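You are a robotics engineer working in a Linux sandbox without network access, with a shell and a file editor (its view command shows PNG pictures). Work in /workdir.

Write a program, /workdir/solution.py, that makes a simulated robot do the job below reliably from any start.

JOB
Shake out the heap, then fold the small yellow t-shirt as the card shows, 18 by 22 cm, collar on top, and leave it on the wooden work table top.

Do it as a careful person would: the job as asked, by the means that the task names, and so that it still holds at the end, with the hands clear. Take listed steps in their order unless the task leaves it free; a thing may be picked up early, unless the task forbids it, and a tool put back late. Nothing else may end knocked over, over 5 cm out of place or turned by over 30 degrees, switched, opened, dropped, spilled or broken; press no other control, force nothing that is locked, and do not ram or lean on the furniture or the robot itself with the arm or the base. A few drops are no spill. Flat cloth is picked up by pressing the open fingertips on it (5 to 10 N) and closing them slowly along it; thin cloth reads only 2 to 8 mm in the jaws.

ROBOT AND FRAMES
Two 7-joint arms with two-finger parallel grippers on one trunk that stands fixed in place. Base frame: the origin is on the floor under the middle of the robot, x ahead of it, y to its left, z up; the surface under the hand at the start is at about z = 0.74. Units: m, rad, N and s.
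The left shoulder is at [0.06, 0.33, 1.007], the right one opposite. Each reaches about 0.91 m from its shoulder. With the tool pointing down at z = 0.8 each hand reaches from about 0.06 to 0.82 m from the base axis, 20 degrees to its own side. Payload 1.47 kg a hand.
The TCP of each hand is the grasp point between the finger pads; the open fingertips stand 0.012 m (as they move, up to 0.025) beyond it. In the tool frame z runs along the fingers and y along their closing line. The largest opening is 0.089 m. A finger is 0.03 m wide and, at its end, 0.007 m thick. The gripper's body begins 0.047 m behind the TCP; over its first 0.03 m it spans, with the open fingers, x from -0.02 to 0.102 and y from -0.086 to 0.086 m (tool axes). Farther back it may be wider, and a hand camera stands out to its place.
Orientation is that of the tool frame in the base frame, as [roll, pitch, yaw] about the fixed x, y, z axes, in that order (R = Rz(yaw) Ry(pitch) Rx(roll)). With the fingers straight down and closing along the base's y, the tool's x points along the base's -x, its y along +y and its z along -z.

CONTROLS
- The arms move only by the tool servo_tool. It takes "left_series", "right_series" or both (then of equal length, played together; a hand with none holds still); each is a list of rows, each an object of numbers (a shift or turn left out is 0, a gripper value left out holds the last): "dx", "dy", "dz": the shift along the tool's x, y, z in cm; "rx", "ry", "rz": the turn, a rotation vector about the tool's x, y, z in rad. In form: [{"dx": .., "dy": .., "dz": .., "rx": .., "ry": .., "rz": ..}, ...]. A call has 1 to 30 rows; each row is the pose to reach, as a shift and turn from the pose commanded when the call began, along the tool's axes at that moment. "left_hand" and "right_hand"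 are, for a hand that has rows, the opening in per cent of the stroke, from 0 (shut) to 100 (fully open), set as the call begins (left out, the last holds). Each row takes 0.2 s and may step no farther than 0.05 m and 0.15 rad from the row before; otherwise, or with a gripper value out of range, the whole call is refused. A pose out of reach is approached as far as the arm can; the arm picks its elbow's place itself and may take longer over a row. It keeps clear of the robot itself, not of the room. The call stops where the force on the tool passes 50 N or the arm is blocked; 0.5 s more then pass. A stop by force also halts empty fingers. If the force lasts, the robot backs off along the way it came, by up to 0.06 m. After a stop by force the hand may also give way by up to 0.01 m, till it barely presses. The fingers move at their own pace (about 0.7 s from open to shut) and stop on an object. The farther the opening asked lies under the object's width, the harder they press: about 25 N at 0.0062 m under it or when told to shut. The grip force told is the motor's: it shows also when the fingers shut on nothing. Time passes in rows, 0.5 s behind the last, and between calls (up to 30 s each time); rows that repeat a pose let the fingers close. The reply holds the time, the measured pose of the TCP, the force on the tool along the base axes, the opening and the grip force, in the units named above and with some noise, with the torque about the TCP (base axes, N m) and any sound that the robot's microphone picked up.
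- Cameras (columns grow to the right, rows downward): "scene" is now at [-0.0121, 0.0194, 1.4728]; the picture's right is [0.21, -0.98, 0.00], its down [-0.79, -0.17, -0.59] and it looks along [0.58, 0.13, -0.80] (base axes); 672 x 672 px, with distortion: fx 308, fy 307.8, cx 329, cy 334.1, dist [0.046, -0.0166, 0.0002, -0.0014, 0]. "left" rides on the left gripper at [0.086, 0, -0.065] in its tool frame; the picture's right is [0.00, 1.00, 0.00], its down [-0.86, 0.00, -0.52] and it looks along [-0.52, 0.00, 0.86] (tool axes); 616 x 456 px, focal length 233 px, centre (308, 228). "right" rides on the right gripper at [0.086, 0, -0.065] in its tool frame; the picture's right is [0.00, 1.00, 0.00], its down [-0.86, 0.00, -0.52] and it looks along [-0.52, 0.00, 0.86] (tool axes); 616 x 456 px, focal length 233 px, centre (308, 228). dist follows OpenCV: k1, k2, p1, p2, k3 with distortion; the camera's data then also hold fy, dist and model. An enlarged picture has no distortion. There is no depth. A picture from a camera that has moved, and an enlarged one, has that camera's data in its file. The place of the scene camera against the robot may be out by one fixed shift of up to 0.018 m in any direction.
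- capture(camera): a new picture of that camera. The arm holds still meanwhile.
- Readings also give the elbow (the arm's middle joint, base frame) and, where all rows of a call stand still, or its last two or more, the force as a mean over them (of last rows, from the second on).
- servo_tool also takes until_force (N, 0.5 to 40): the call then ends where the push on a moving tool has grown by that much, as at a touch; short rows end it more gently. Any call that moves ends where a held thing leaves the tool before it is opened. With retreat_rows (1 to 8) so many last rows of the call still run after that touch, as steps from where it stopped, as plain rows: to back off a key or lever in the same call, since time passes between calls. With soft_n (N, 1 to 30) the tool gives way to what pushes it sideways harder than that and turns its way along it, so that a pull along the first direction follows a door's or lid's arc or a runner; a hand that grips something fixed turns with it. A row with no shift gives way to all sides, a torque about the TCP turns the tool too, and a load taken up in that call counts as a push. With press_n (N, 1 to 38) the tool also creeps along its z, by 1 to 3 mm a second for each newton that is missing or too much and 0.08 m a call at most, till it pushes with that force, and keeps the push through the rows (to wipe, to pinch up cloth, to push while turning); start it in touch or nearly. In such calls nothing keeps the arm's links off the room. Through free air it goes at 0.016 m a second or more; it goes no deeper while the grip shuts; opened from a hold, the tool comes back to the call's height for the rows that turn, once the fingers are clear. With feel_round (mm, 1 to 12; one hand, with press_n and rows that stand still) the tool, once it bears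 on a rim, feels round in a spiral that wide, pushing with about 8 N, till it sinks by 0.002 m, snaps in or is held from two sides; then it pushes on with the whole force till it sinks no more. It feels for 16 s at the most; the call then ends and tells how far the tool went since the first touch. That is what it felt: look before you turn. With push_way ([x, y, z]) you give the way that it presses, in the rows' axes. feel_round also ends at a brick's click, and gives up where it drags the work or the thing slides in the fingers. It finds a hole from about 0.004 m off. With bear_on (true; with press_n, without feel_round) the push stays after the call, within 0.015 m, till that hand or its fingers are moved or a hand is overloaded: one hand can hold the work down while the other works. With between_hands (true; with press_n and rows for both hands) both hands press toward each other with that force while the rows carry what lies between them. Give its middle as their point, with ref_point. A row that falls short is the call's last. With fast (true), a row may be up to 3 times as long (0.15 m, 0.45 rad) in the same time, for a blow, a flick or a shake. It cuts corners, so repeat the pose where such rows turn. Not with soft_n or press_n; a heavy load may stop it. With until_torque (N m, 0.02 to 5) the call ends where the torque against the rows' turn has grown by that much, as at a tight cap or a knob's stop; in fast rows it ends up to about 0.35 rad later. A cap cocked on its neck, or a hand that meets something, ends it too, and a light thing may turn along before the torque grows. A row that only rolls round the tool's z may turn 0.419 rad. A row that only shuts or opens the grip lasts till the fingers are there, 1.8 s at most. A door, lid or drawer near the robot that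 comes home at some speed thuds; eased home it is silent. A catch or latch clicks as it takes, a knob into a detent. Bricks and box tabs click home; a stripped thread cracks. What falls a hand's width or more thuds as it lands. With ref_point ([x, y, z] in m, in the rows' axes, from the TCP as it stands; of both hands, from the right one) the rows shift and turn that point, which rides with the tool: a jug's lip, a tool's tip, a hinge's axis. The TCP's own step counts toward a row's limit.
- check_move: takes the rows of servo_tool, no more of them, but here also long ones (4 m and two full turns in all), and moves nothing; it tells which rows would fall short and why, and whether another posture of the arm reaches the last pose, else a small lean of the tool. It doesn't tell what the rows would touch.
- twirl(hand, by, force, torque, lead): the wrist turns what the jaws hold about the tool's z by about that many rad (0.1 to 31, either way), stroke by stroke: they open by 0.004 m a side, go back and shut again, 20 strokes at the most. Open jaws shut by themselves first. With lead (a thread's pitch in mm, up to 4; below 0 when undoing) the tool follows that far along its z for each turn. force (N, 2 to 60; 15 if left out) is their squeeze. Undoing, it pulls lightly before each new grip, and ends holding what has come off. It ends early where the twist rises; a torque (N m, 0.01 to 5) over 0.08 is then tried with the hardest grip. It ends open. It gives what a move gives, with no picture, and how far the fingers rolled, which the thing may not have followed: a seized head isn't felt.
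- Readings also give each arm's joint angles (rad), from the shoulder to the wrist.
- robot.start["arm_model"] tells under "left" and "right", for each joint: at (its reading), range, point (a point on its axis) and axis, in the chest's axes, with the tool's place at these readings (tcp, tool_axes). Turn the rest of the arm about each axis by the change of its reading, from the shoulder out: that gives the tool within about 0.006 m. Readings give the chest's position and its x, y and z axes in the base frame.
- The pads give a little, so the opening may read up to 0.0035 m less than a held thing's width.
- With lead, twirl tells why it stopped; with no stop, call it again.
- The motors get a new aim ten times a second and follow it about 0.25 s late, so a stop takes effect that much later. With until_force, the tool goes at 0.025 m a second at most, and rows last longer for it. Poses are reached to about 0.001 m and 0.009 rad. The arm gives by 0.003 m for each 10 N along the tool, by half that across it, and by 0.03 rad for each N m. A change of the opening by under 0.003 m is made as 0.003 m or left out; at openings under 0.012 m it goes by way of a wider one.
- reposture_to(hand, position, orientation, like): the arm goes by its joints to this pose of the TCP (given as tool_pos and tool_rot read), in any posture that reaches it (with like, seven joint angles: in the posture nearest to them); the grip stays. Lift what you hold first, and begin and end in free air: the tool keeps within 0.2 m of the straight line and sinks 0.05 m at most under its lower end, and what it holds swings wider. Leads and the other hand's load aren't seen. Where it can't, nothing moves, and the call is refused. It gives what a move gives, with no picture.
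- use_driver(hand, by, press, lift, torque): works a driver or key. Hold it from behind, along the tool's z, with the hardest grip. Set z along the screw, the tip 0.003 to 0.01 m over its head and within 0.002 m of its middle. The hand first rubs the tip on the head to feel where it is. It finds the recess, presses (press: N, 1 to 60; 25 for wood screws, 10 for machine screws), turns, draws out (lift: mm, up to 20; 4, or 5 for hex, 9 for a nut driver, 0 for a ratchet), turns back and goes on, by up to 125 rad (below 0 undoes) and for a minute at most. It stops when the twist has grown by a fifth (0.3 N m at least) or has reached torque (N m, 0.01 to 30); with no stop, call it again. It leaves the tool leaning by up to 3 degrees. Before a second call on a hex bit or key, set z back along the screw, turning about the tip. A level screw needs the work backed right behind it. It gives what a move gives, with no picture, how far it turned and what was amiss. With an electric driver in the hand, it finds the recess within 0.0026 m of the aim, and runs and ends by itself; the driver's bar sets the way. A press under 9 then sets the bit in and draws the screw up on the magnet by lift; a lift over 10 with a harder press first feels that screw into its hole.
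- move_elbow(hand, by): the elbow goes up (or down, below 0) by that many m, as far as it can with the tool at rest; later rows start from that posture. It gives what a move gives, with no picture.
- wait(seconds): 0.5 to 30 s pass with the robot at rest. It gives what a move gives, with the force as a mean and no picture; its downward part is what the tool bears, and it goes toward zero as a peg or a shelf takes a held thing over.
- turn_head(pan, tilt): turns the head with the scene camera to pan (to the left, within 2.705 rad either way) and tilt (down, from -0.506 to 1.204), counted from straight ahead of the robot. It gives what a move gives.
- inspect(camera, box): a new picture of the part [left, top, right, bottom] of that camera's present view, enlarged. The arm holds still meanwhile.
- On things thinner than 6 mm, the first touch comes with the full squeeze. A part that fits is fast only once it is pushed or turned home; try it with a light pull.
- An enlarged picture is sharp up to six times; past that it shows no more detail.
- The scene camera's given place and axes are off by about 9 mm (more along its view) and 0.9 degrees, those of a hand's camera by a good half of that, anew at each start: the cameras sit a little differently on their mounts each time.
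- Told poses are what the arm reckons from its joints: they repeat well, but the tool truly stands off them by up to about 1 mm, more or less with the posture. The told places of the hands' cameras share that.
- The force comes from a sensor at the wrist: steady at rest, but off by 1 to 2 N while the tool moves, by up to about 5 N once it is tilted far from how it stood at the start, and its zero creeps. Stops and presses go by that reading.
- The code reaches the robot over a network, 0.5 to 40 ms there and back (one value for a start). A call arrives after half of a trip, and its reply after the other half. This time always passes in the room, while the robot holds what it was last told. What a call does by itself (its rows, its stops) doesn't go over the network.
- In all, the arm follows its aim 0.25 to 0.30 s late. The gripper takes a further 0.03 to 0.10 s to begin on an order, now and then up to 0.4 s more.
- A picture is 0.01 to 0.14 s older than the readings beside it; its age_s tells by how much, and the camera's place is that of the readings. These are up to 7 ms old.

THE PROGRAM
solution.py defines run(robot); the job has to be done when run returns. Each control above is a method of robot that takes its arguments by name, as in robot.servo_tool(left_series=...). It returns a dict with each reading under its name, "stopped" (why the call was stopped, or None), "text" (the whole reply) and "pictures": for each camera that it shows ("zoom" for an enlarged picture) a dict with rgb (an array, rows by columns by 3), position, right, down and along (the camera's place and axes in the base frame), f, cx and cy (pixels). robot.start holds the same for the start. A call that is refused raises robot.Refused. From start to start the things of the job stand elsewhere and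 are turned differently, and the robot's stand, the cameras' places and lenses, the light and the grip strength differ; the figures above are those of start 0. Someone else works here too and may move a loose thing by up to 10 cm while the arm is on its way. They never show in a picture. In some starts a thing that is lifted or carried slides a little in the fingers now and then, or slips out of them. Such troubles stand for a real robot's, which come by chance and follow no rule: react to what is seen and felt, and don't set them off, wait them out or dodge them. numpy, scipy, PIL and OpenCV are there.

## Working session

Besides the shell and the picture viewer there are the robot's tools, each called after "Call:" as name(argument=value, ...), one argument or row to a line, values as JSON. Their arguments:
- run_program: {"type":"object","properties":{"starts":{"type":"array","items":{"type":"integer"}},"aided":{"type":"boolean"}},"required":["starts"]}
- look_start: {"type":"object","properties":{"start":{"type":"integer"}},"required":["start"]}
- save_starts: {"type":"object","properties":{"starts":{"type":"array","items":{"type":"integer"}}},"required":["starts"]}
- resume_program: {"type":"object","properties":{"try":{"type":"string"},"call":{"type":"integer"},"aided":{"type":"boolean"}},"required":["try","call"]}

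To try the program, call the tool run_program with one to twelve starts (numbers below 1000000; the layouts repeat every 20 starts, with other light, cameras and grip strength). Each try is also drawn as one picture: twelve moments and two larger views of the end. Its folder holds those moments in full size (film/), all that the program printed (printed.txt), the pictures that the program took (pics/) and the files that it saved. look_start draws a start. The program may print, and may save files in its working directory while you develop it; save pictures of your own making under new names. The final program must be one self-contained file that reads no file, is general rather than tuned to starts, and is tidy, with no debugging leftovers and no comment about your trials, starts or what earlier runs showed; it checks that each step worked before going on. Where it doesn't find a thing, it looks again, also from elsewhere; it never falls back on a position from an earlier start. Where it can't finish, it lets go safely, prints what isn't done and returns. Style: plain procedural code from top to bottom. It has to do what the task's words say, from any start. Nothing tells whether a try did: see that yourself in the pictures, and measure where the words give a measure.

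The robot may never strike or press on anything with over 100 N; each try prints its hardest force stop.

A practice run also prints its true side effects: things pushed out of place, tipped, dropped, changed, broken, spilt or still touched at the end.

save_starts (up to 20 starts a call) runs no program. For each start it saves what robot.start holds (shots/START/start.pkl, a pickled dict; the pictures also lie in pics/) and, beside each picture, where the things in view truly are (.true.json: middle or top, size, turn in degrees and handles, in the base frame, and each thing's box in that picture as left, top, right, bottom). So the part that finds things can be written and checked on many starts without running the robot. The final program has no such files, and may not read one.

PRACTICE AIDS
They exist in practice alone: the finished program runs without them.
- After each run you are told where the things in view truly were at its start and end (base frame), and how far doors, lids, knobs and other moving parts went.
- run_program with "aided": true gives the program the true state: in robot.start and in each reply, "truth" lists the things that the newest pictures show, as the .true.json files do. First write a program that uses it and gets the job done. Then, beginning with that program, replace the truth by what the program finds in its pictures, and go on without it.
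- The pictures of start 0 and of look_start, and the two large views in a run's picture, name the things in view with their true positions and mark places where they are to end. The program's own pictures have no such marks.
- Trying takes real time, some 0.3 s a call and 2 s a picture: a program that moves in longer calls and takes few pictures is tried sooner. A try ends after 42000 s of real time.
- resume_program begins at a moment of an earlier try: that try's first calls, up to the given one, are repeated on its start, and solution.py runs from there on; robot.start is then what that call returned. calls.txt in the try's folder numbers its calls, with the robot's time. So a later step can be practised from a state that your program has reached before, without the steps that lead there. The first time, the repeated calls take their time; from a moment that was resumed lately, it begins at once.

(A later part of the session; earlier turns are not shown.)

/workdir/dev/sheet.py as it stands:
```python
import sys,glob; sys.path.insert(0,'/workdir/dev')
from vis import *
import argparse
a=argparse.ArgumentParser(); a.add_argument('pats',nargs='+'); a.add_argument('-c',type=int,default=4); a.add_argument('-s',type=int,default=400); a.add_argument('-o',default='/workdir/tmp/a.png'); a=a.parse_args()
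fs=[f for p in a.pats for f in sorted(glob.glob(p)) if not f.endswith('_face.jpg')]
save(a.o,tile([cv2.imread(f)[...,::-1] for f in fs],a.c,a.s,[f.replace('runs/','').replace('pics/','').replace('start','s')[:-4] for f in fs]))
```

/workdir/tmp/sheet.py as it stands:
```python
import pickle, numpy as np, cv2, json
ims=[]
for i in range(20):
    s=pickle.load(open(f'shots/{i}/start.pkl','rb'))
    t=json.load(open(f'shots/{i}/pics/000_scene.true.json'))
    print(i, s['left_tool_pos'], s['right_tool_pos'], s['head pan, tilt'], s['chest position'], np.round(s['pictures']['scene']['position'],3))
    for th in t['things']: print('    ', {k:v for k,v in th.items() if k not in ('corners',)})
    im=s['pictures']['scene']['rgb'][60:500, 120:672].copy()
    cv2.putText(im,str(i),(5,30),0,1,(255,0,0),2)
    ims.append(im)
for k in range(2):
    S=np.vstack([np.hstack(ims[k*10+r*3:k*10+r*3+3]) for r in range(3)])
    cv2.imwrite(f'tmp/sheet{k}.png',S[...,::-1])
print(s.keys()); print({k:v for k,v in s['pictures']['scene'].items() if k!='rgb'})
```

View /workdir/tmp/a.png

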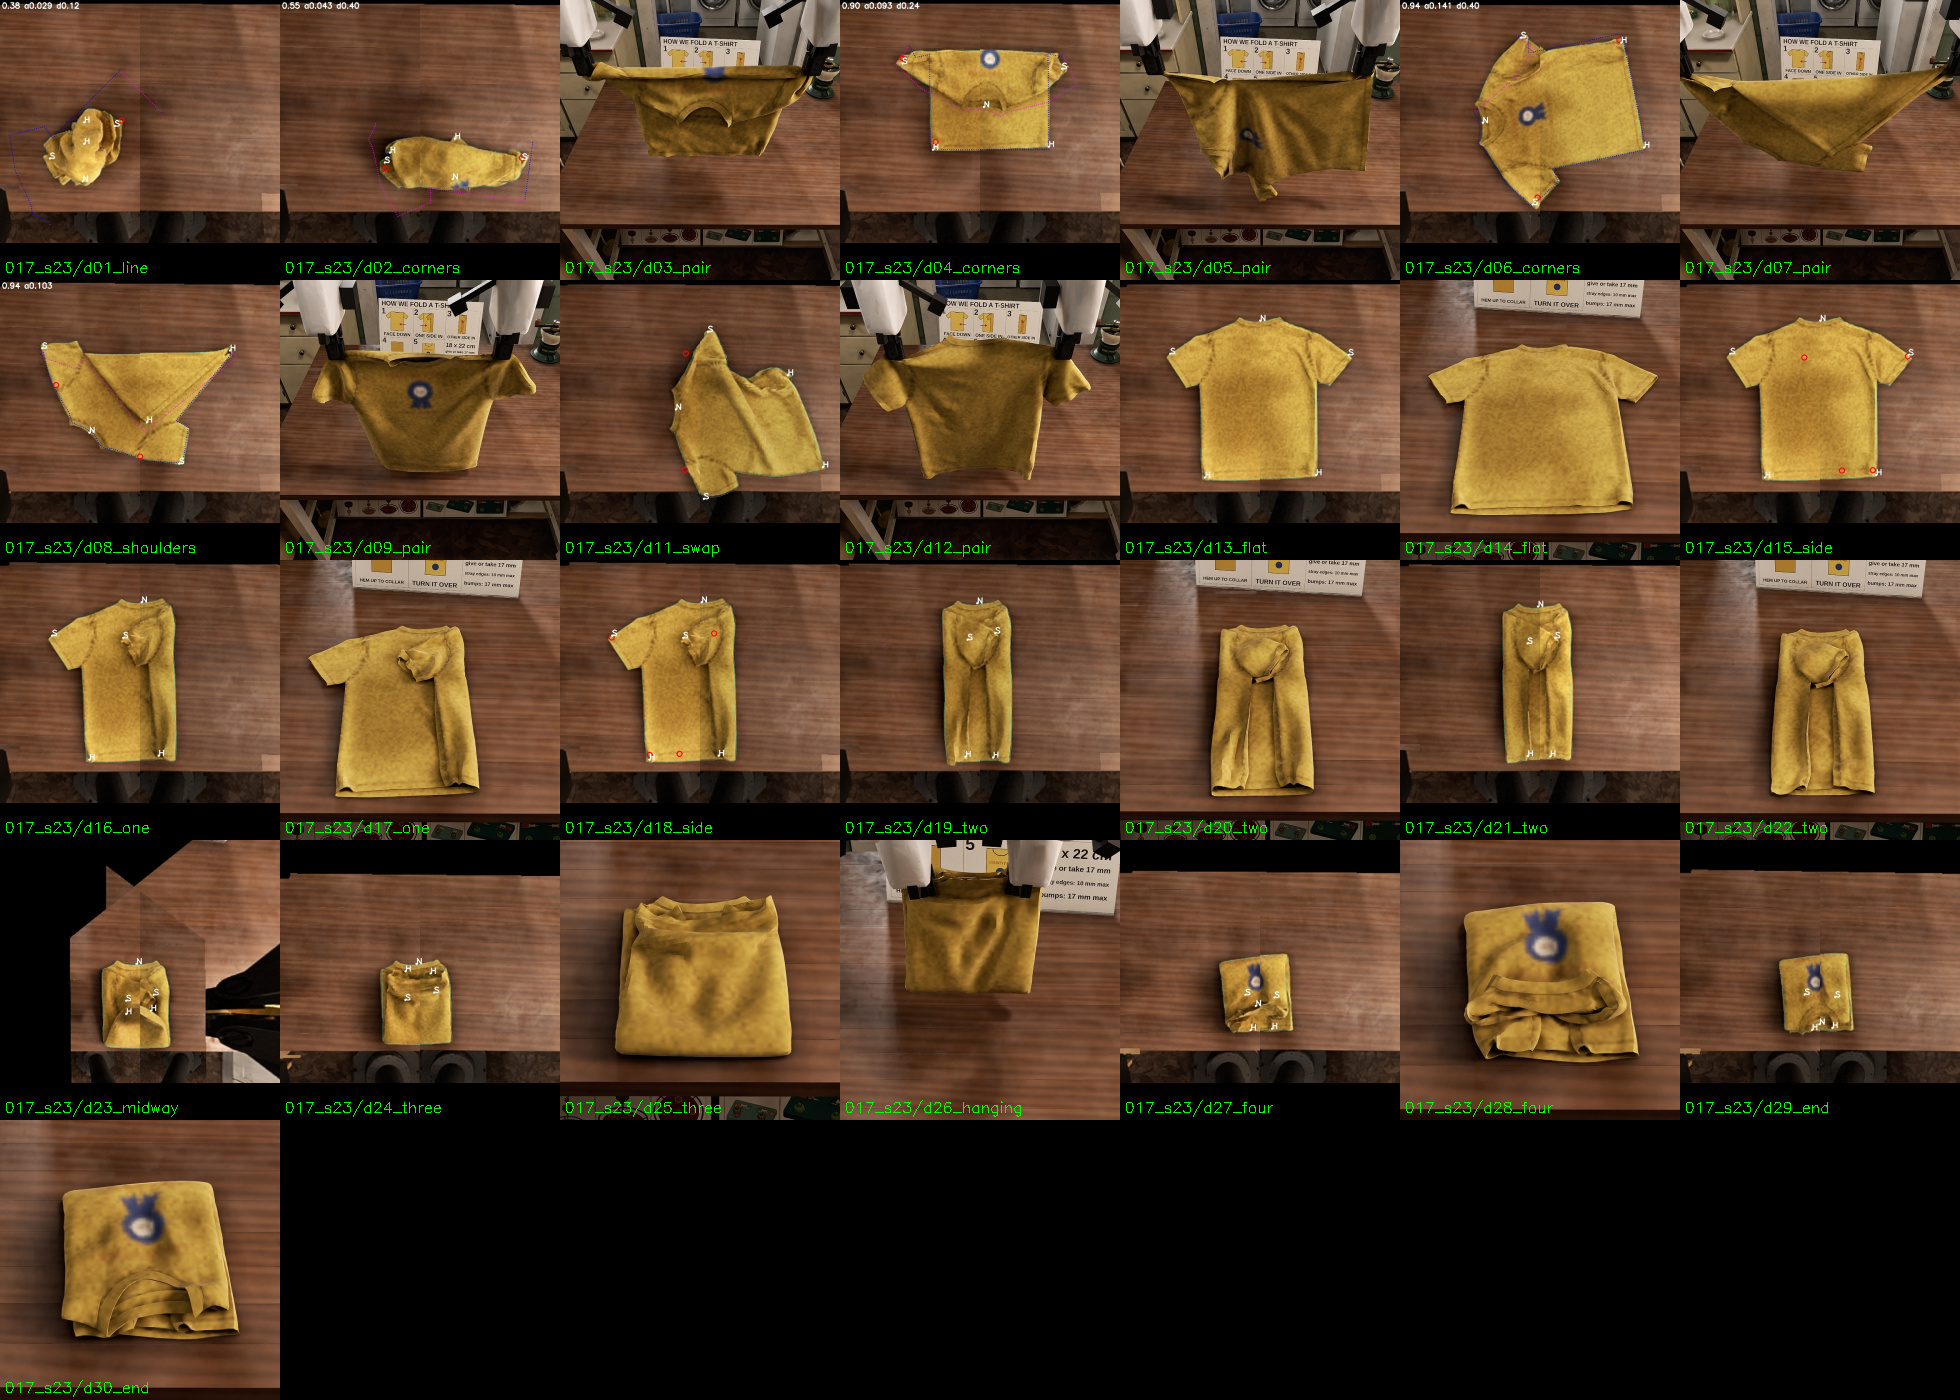

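View /workdir/tmp/b.png

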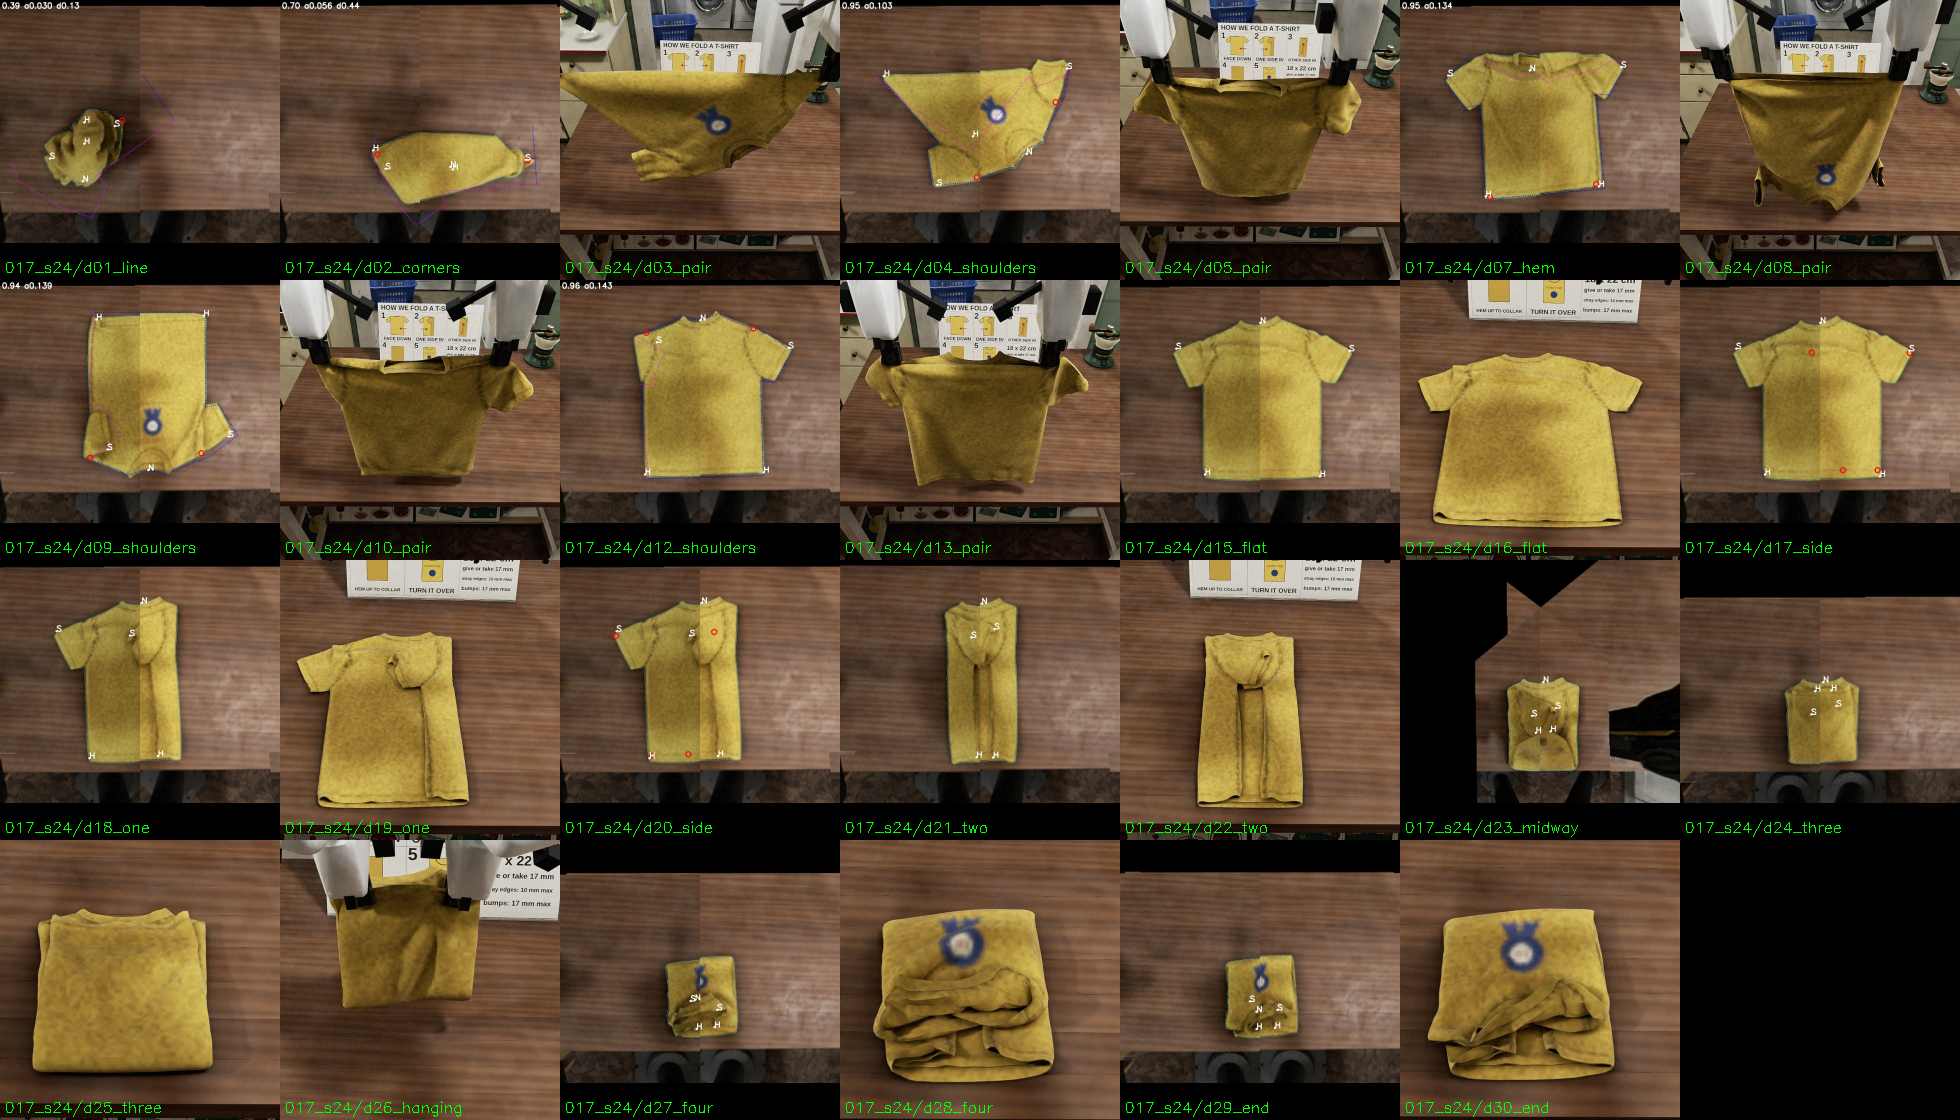

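```bash
cd /workdir; python3 dev/sheet.py 'runs/017_start25/d*.jpg' 'runs/017_start26/d*.jpg' -c 7 -s 280;  python3 dev/sheet.py 'runs/017_start27/d*.jpg' 'runs/017_start28/d*.jpg' -c 7 -s 280 -o tmp/b.png
```

```text
(no output)
```

View /workdir/tmp/a.png

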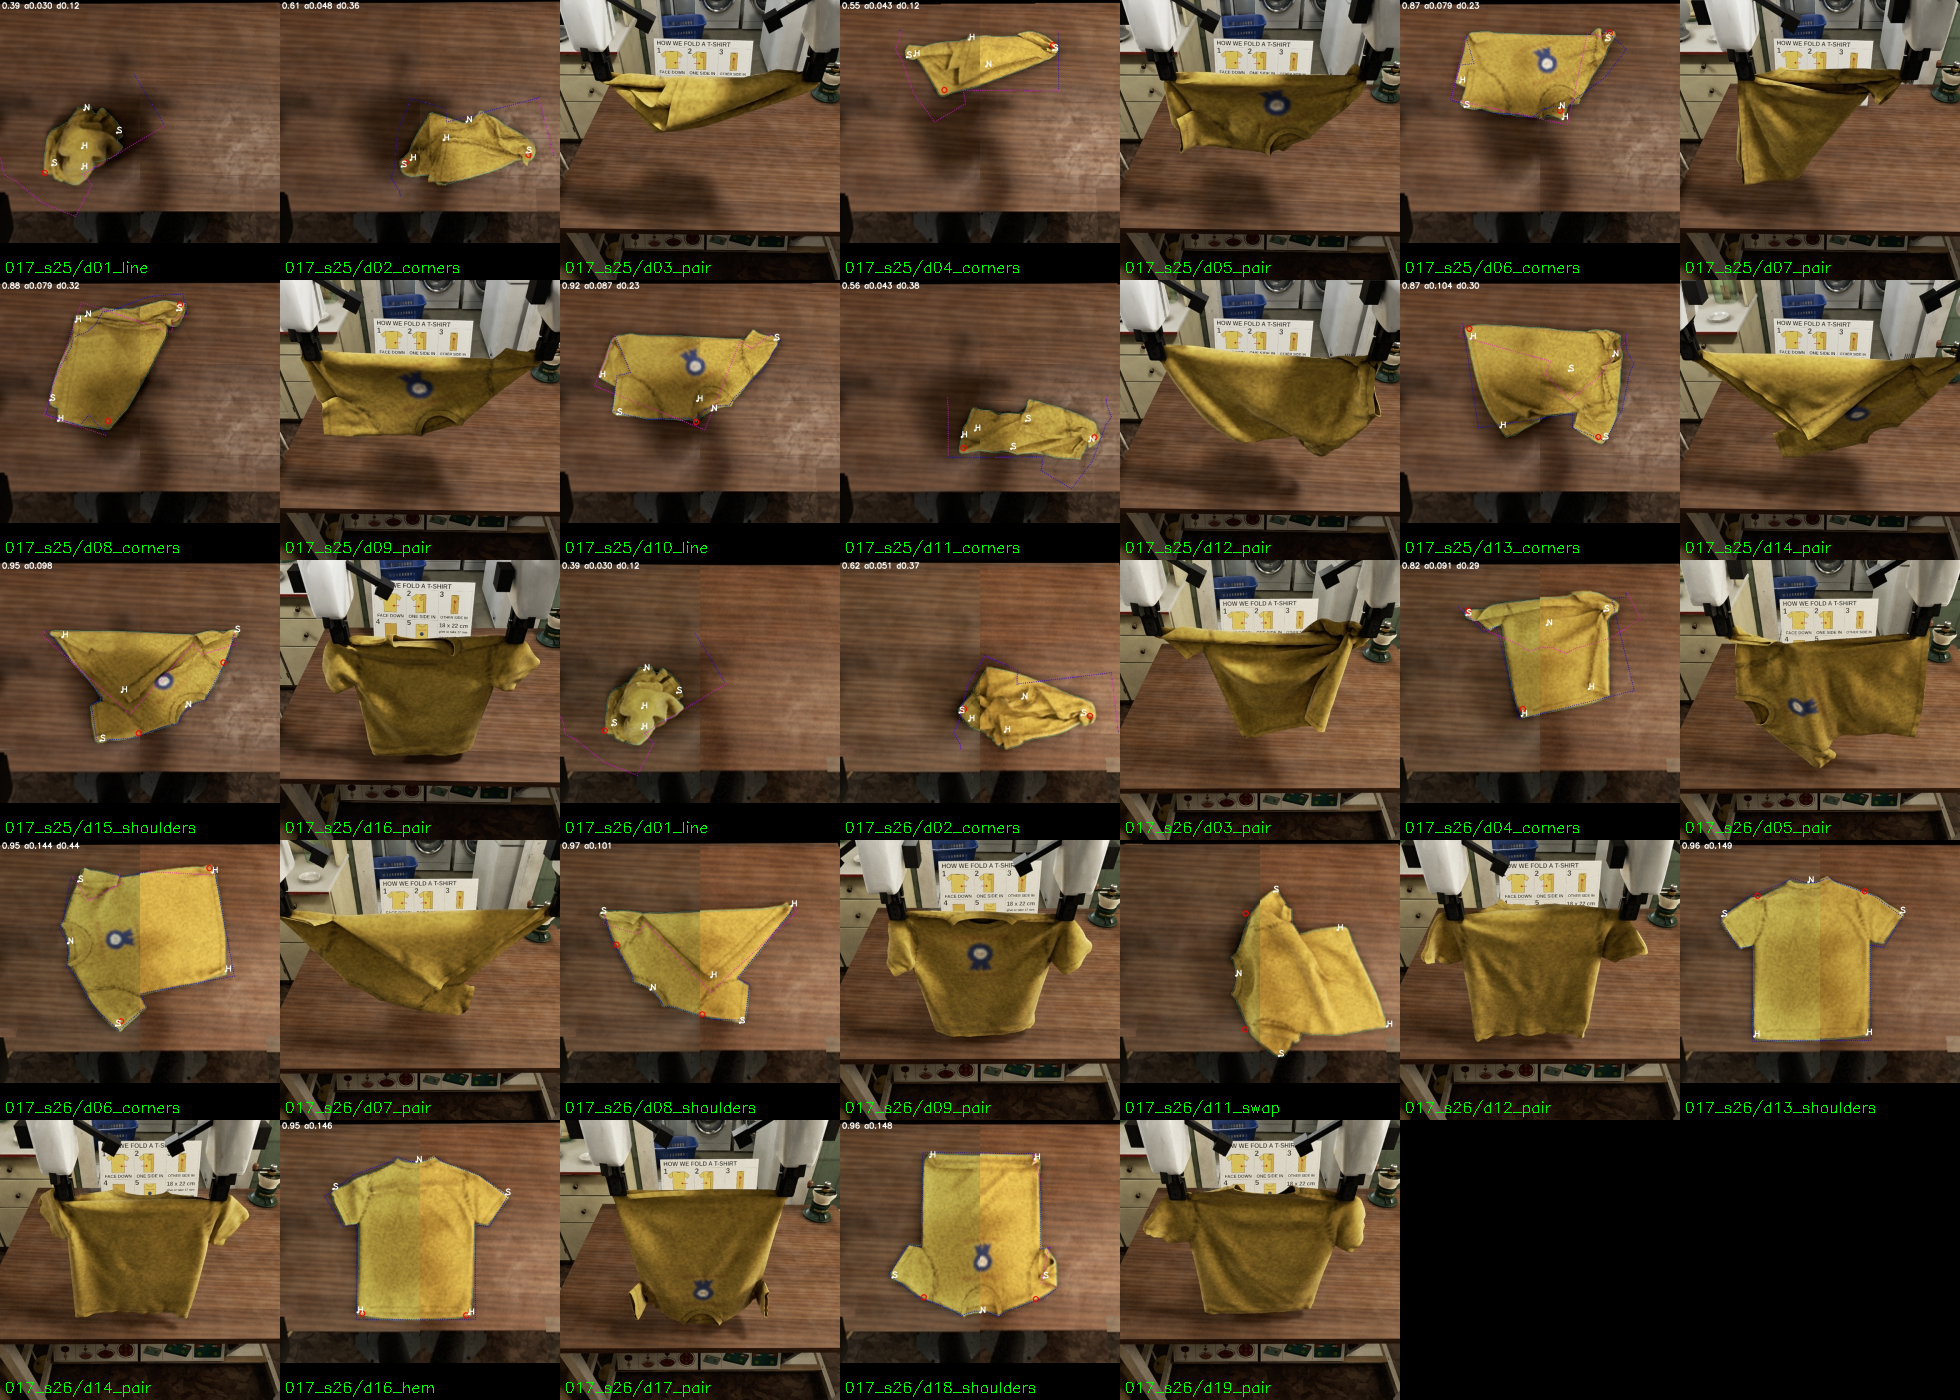

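View /workdir/tmp/b.png

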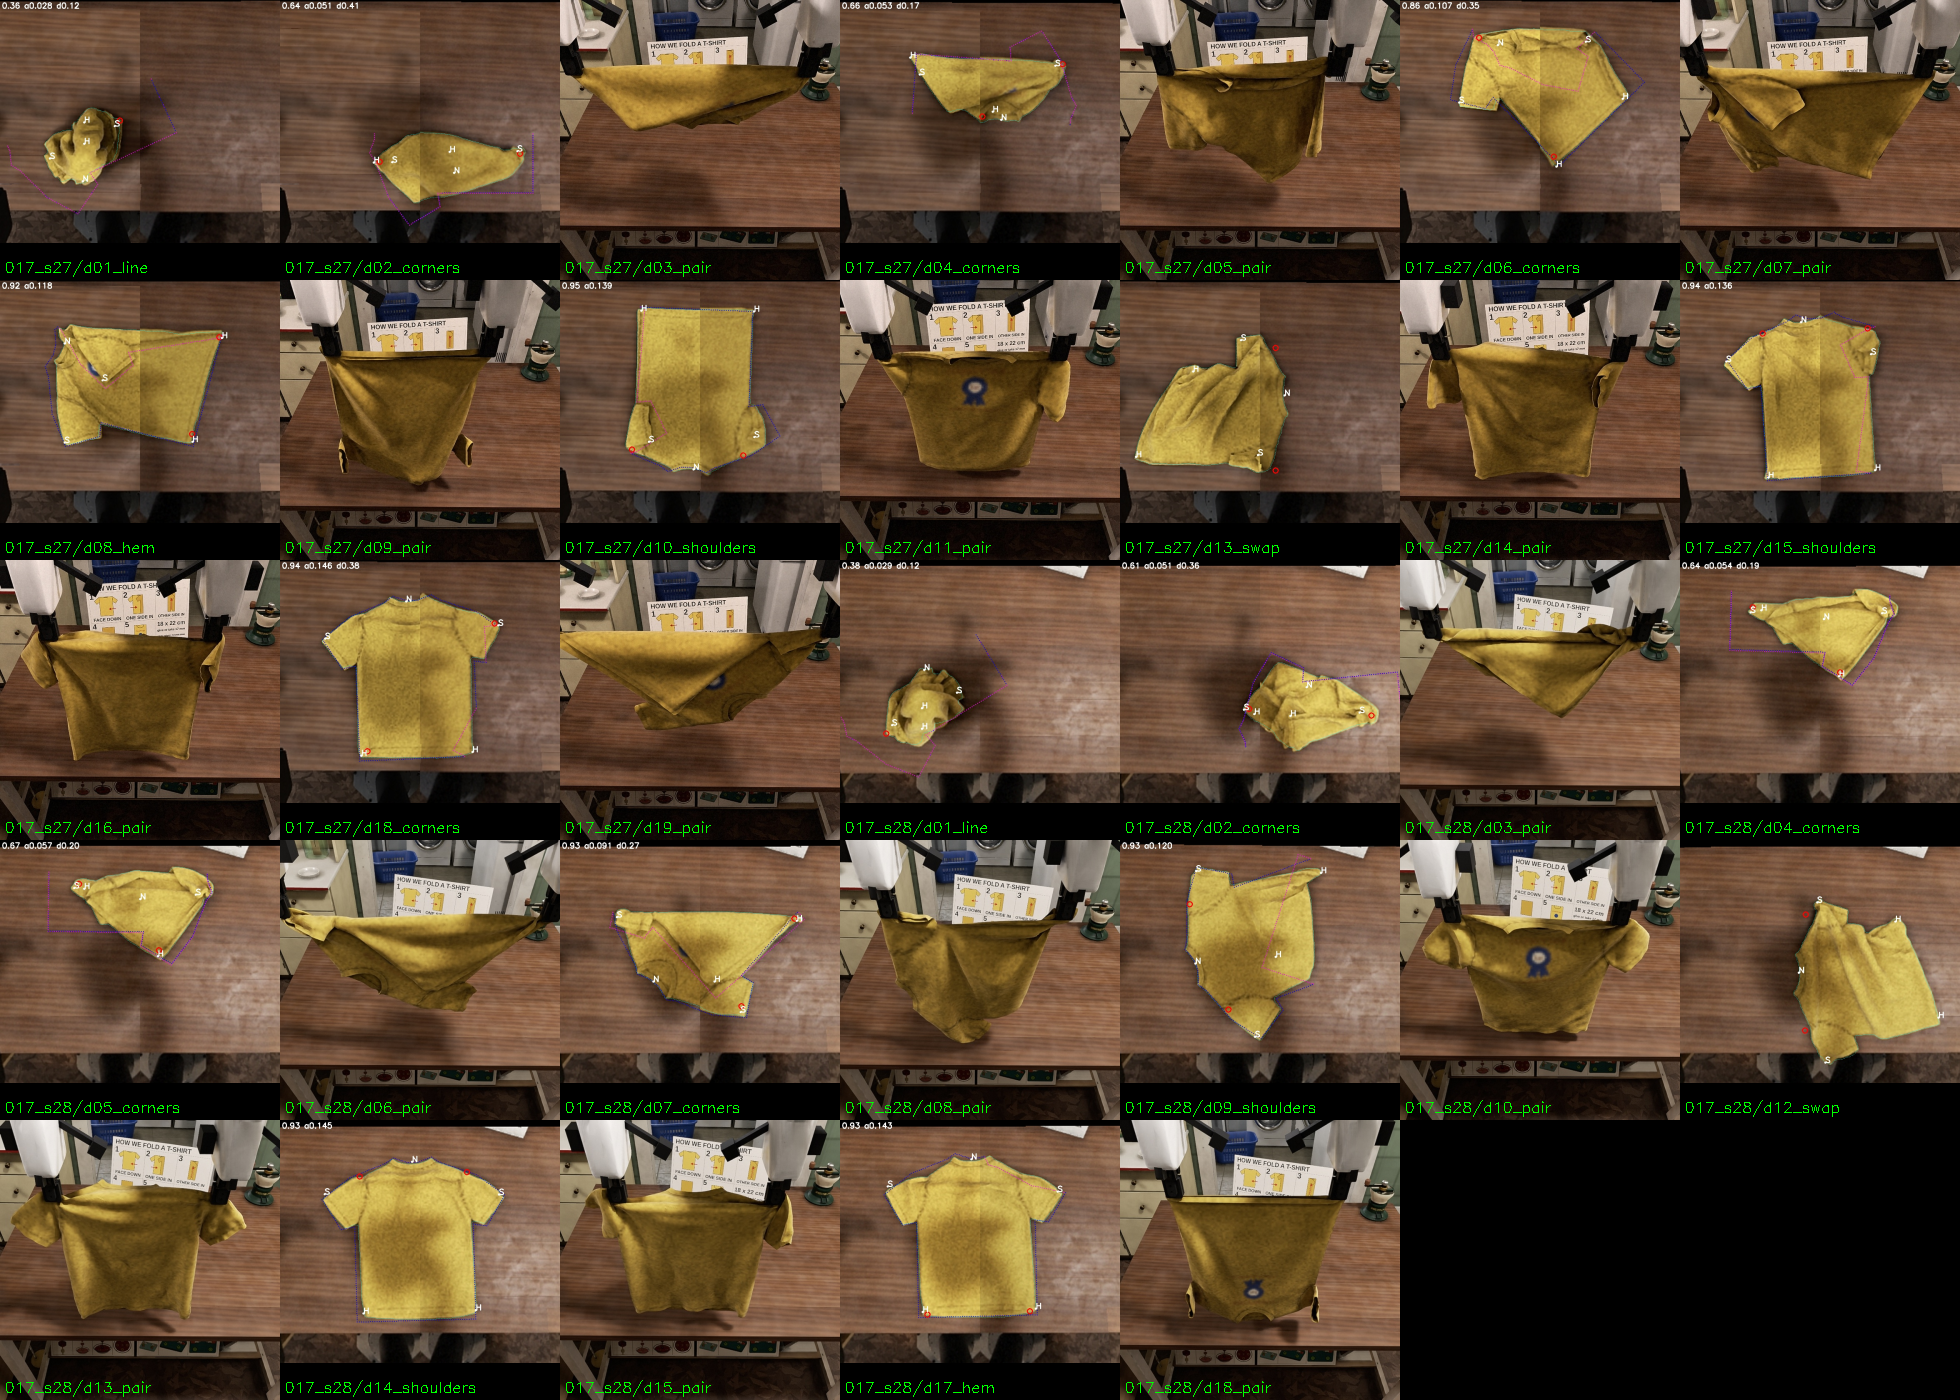

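```bash
cd /workdir; python3 dev/sheet.py 'runs/017_start29/d*.jpg' 'runs/017_start30/d*.jpg' -c 7 -s 280;  python3 dev/sheet.py 'runs/017_start31/d*.jpg' -c 7 -s 280 -o tmp/b.png
```

```text
(no output)
```

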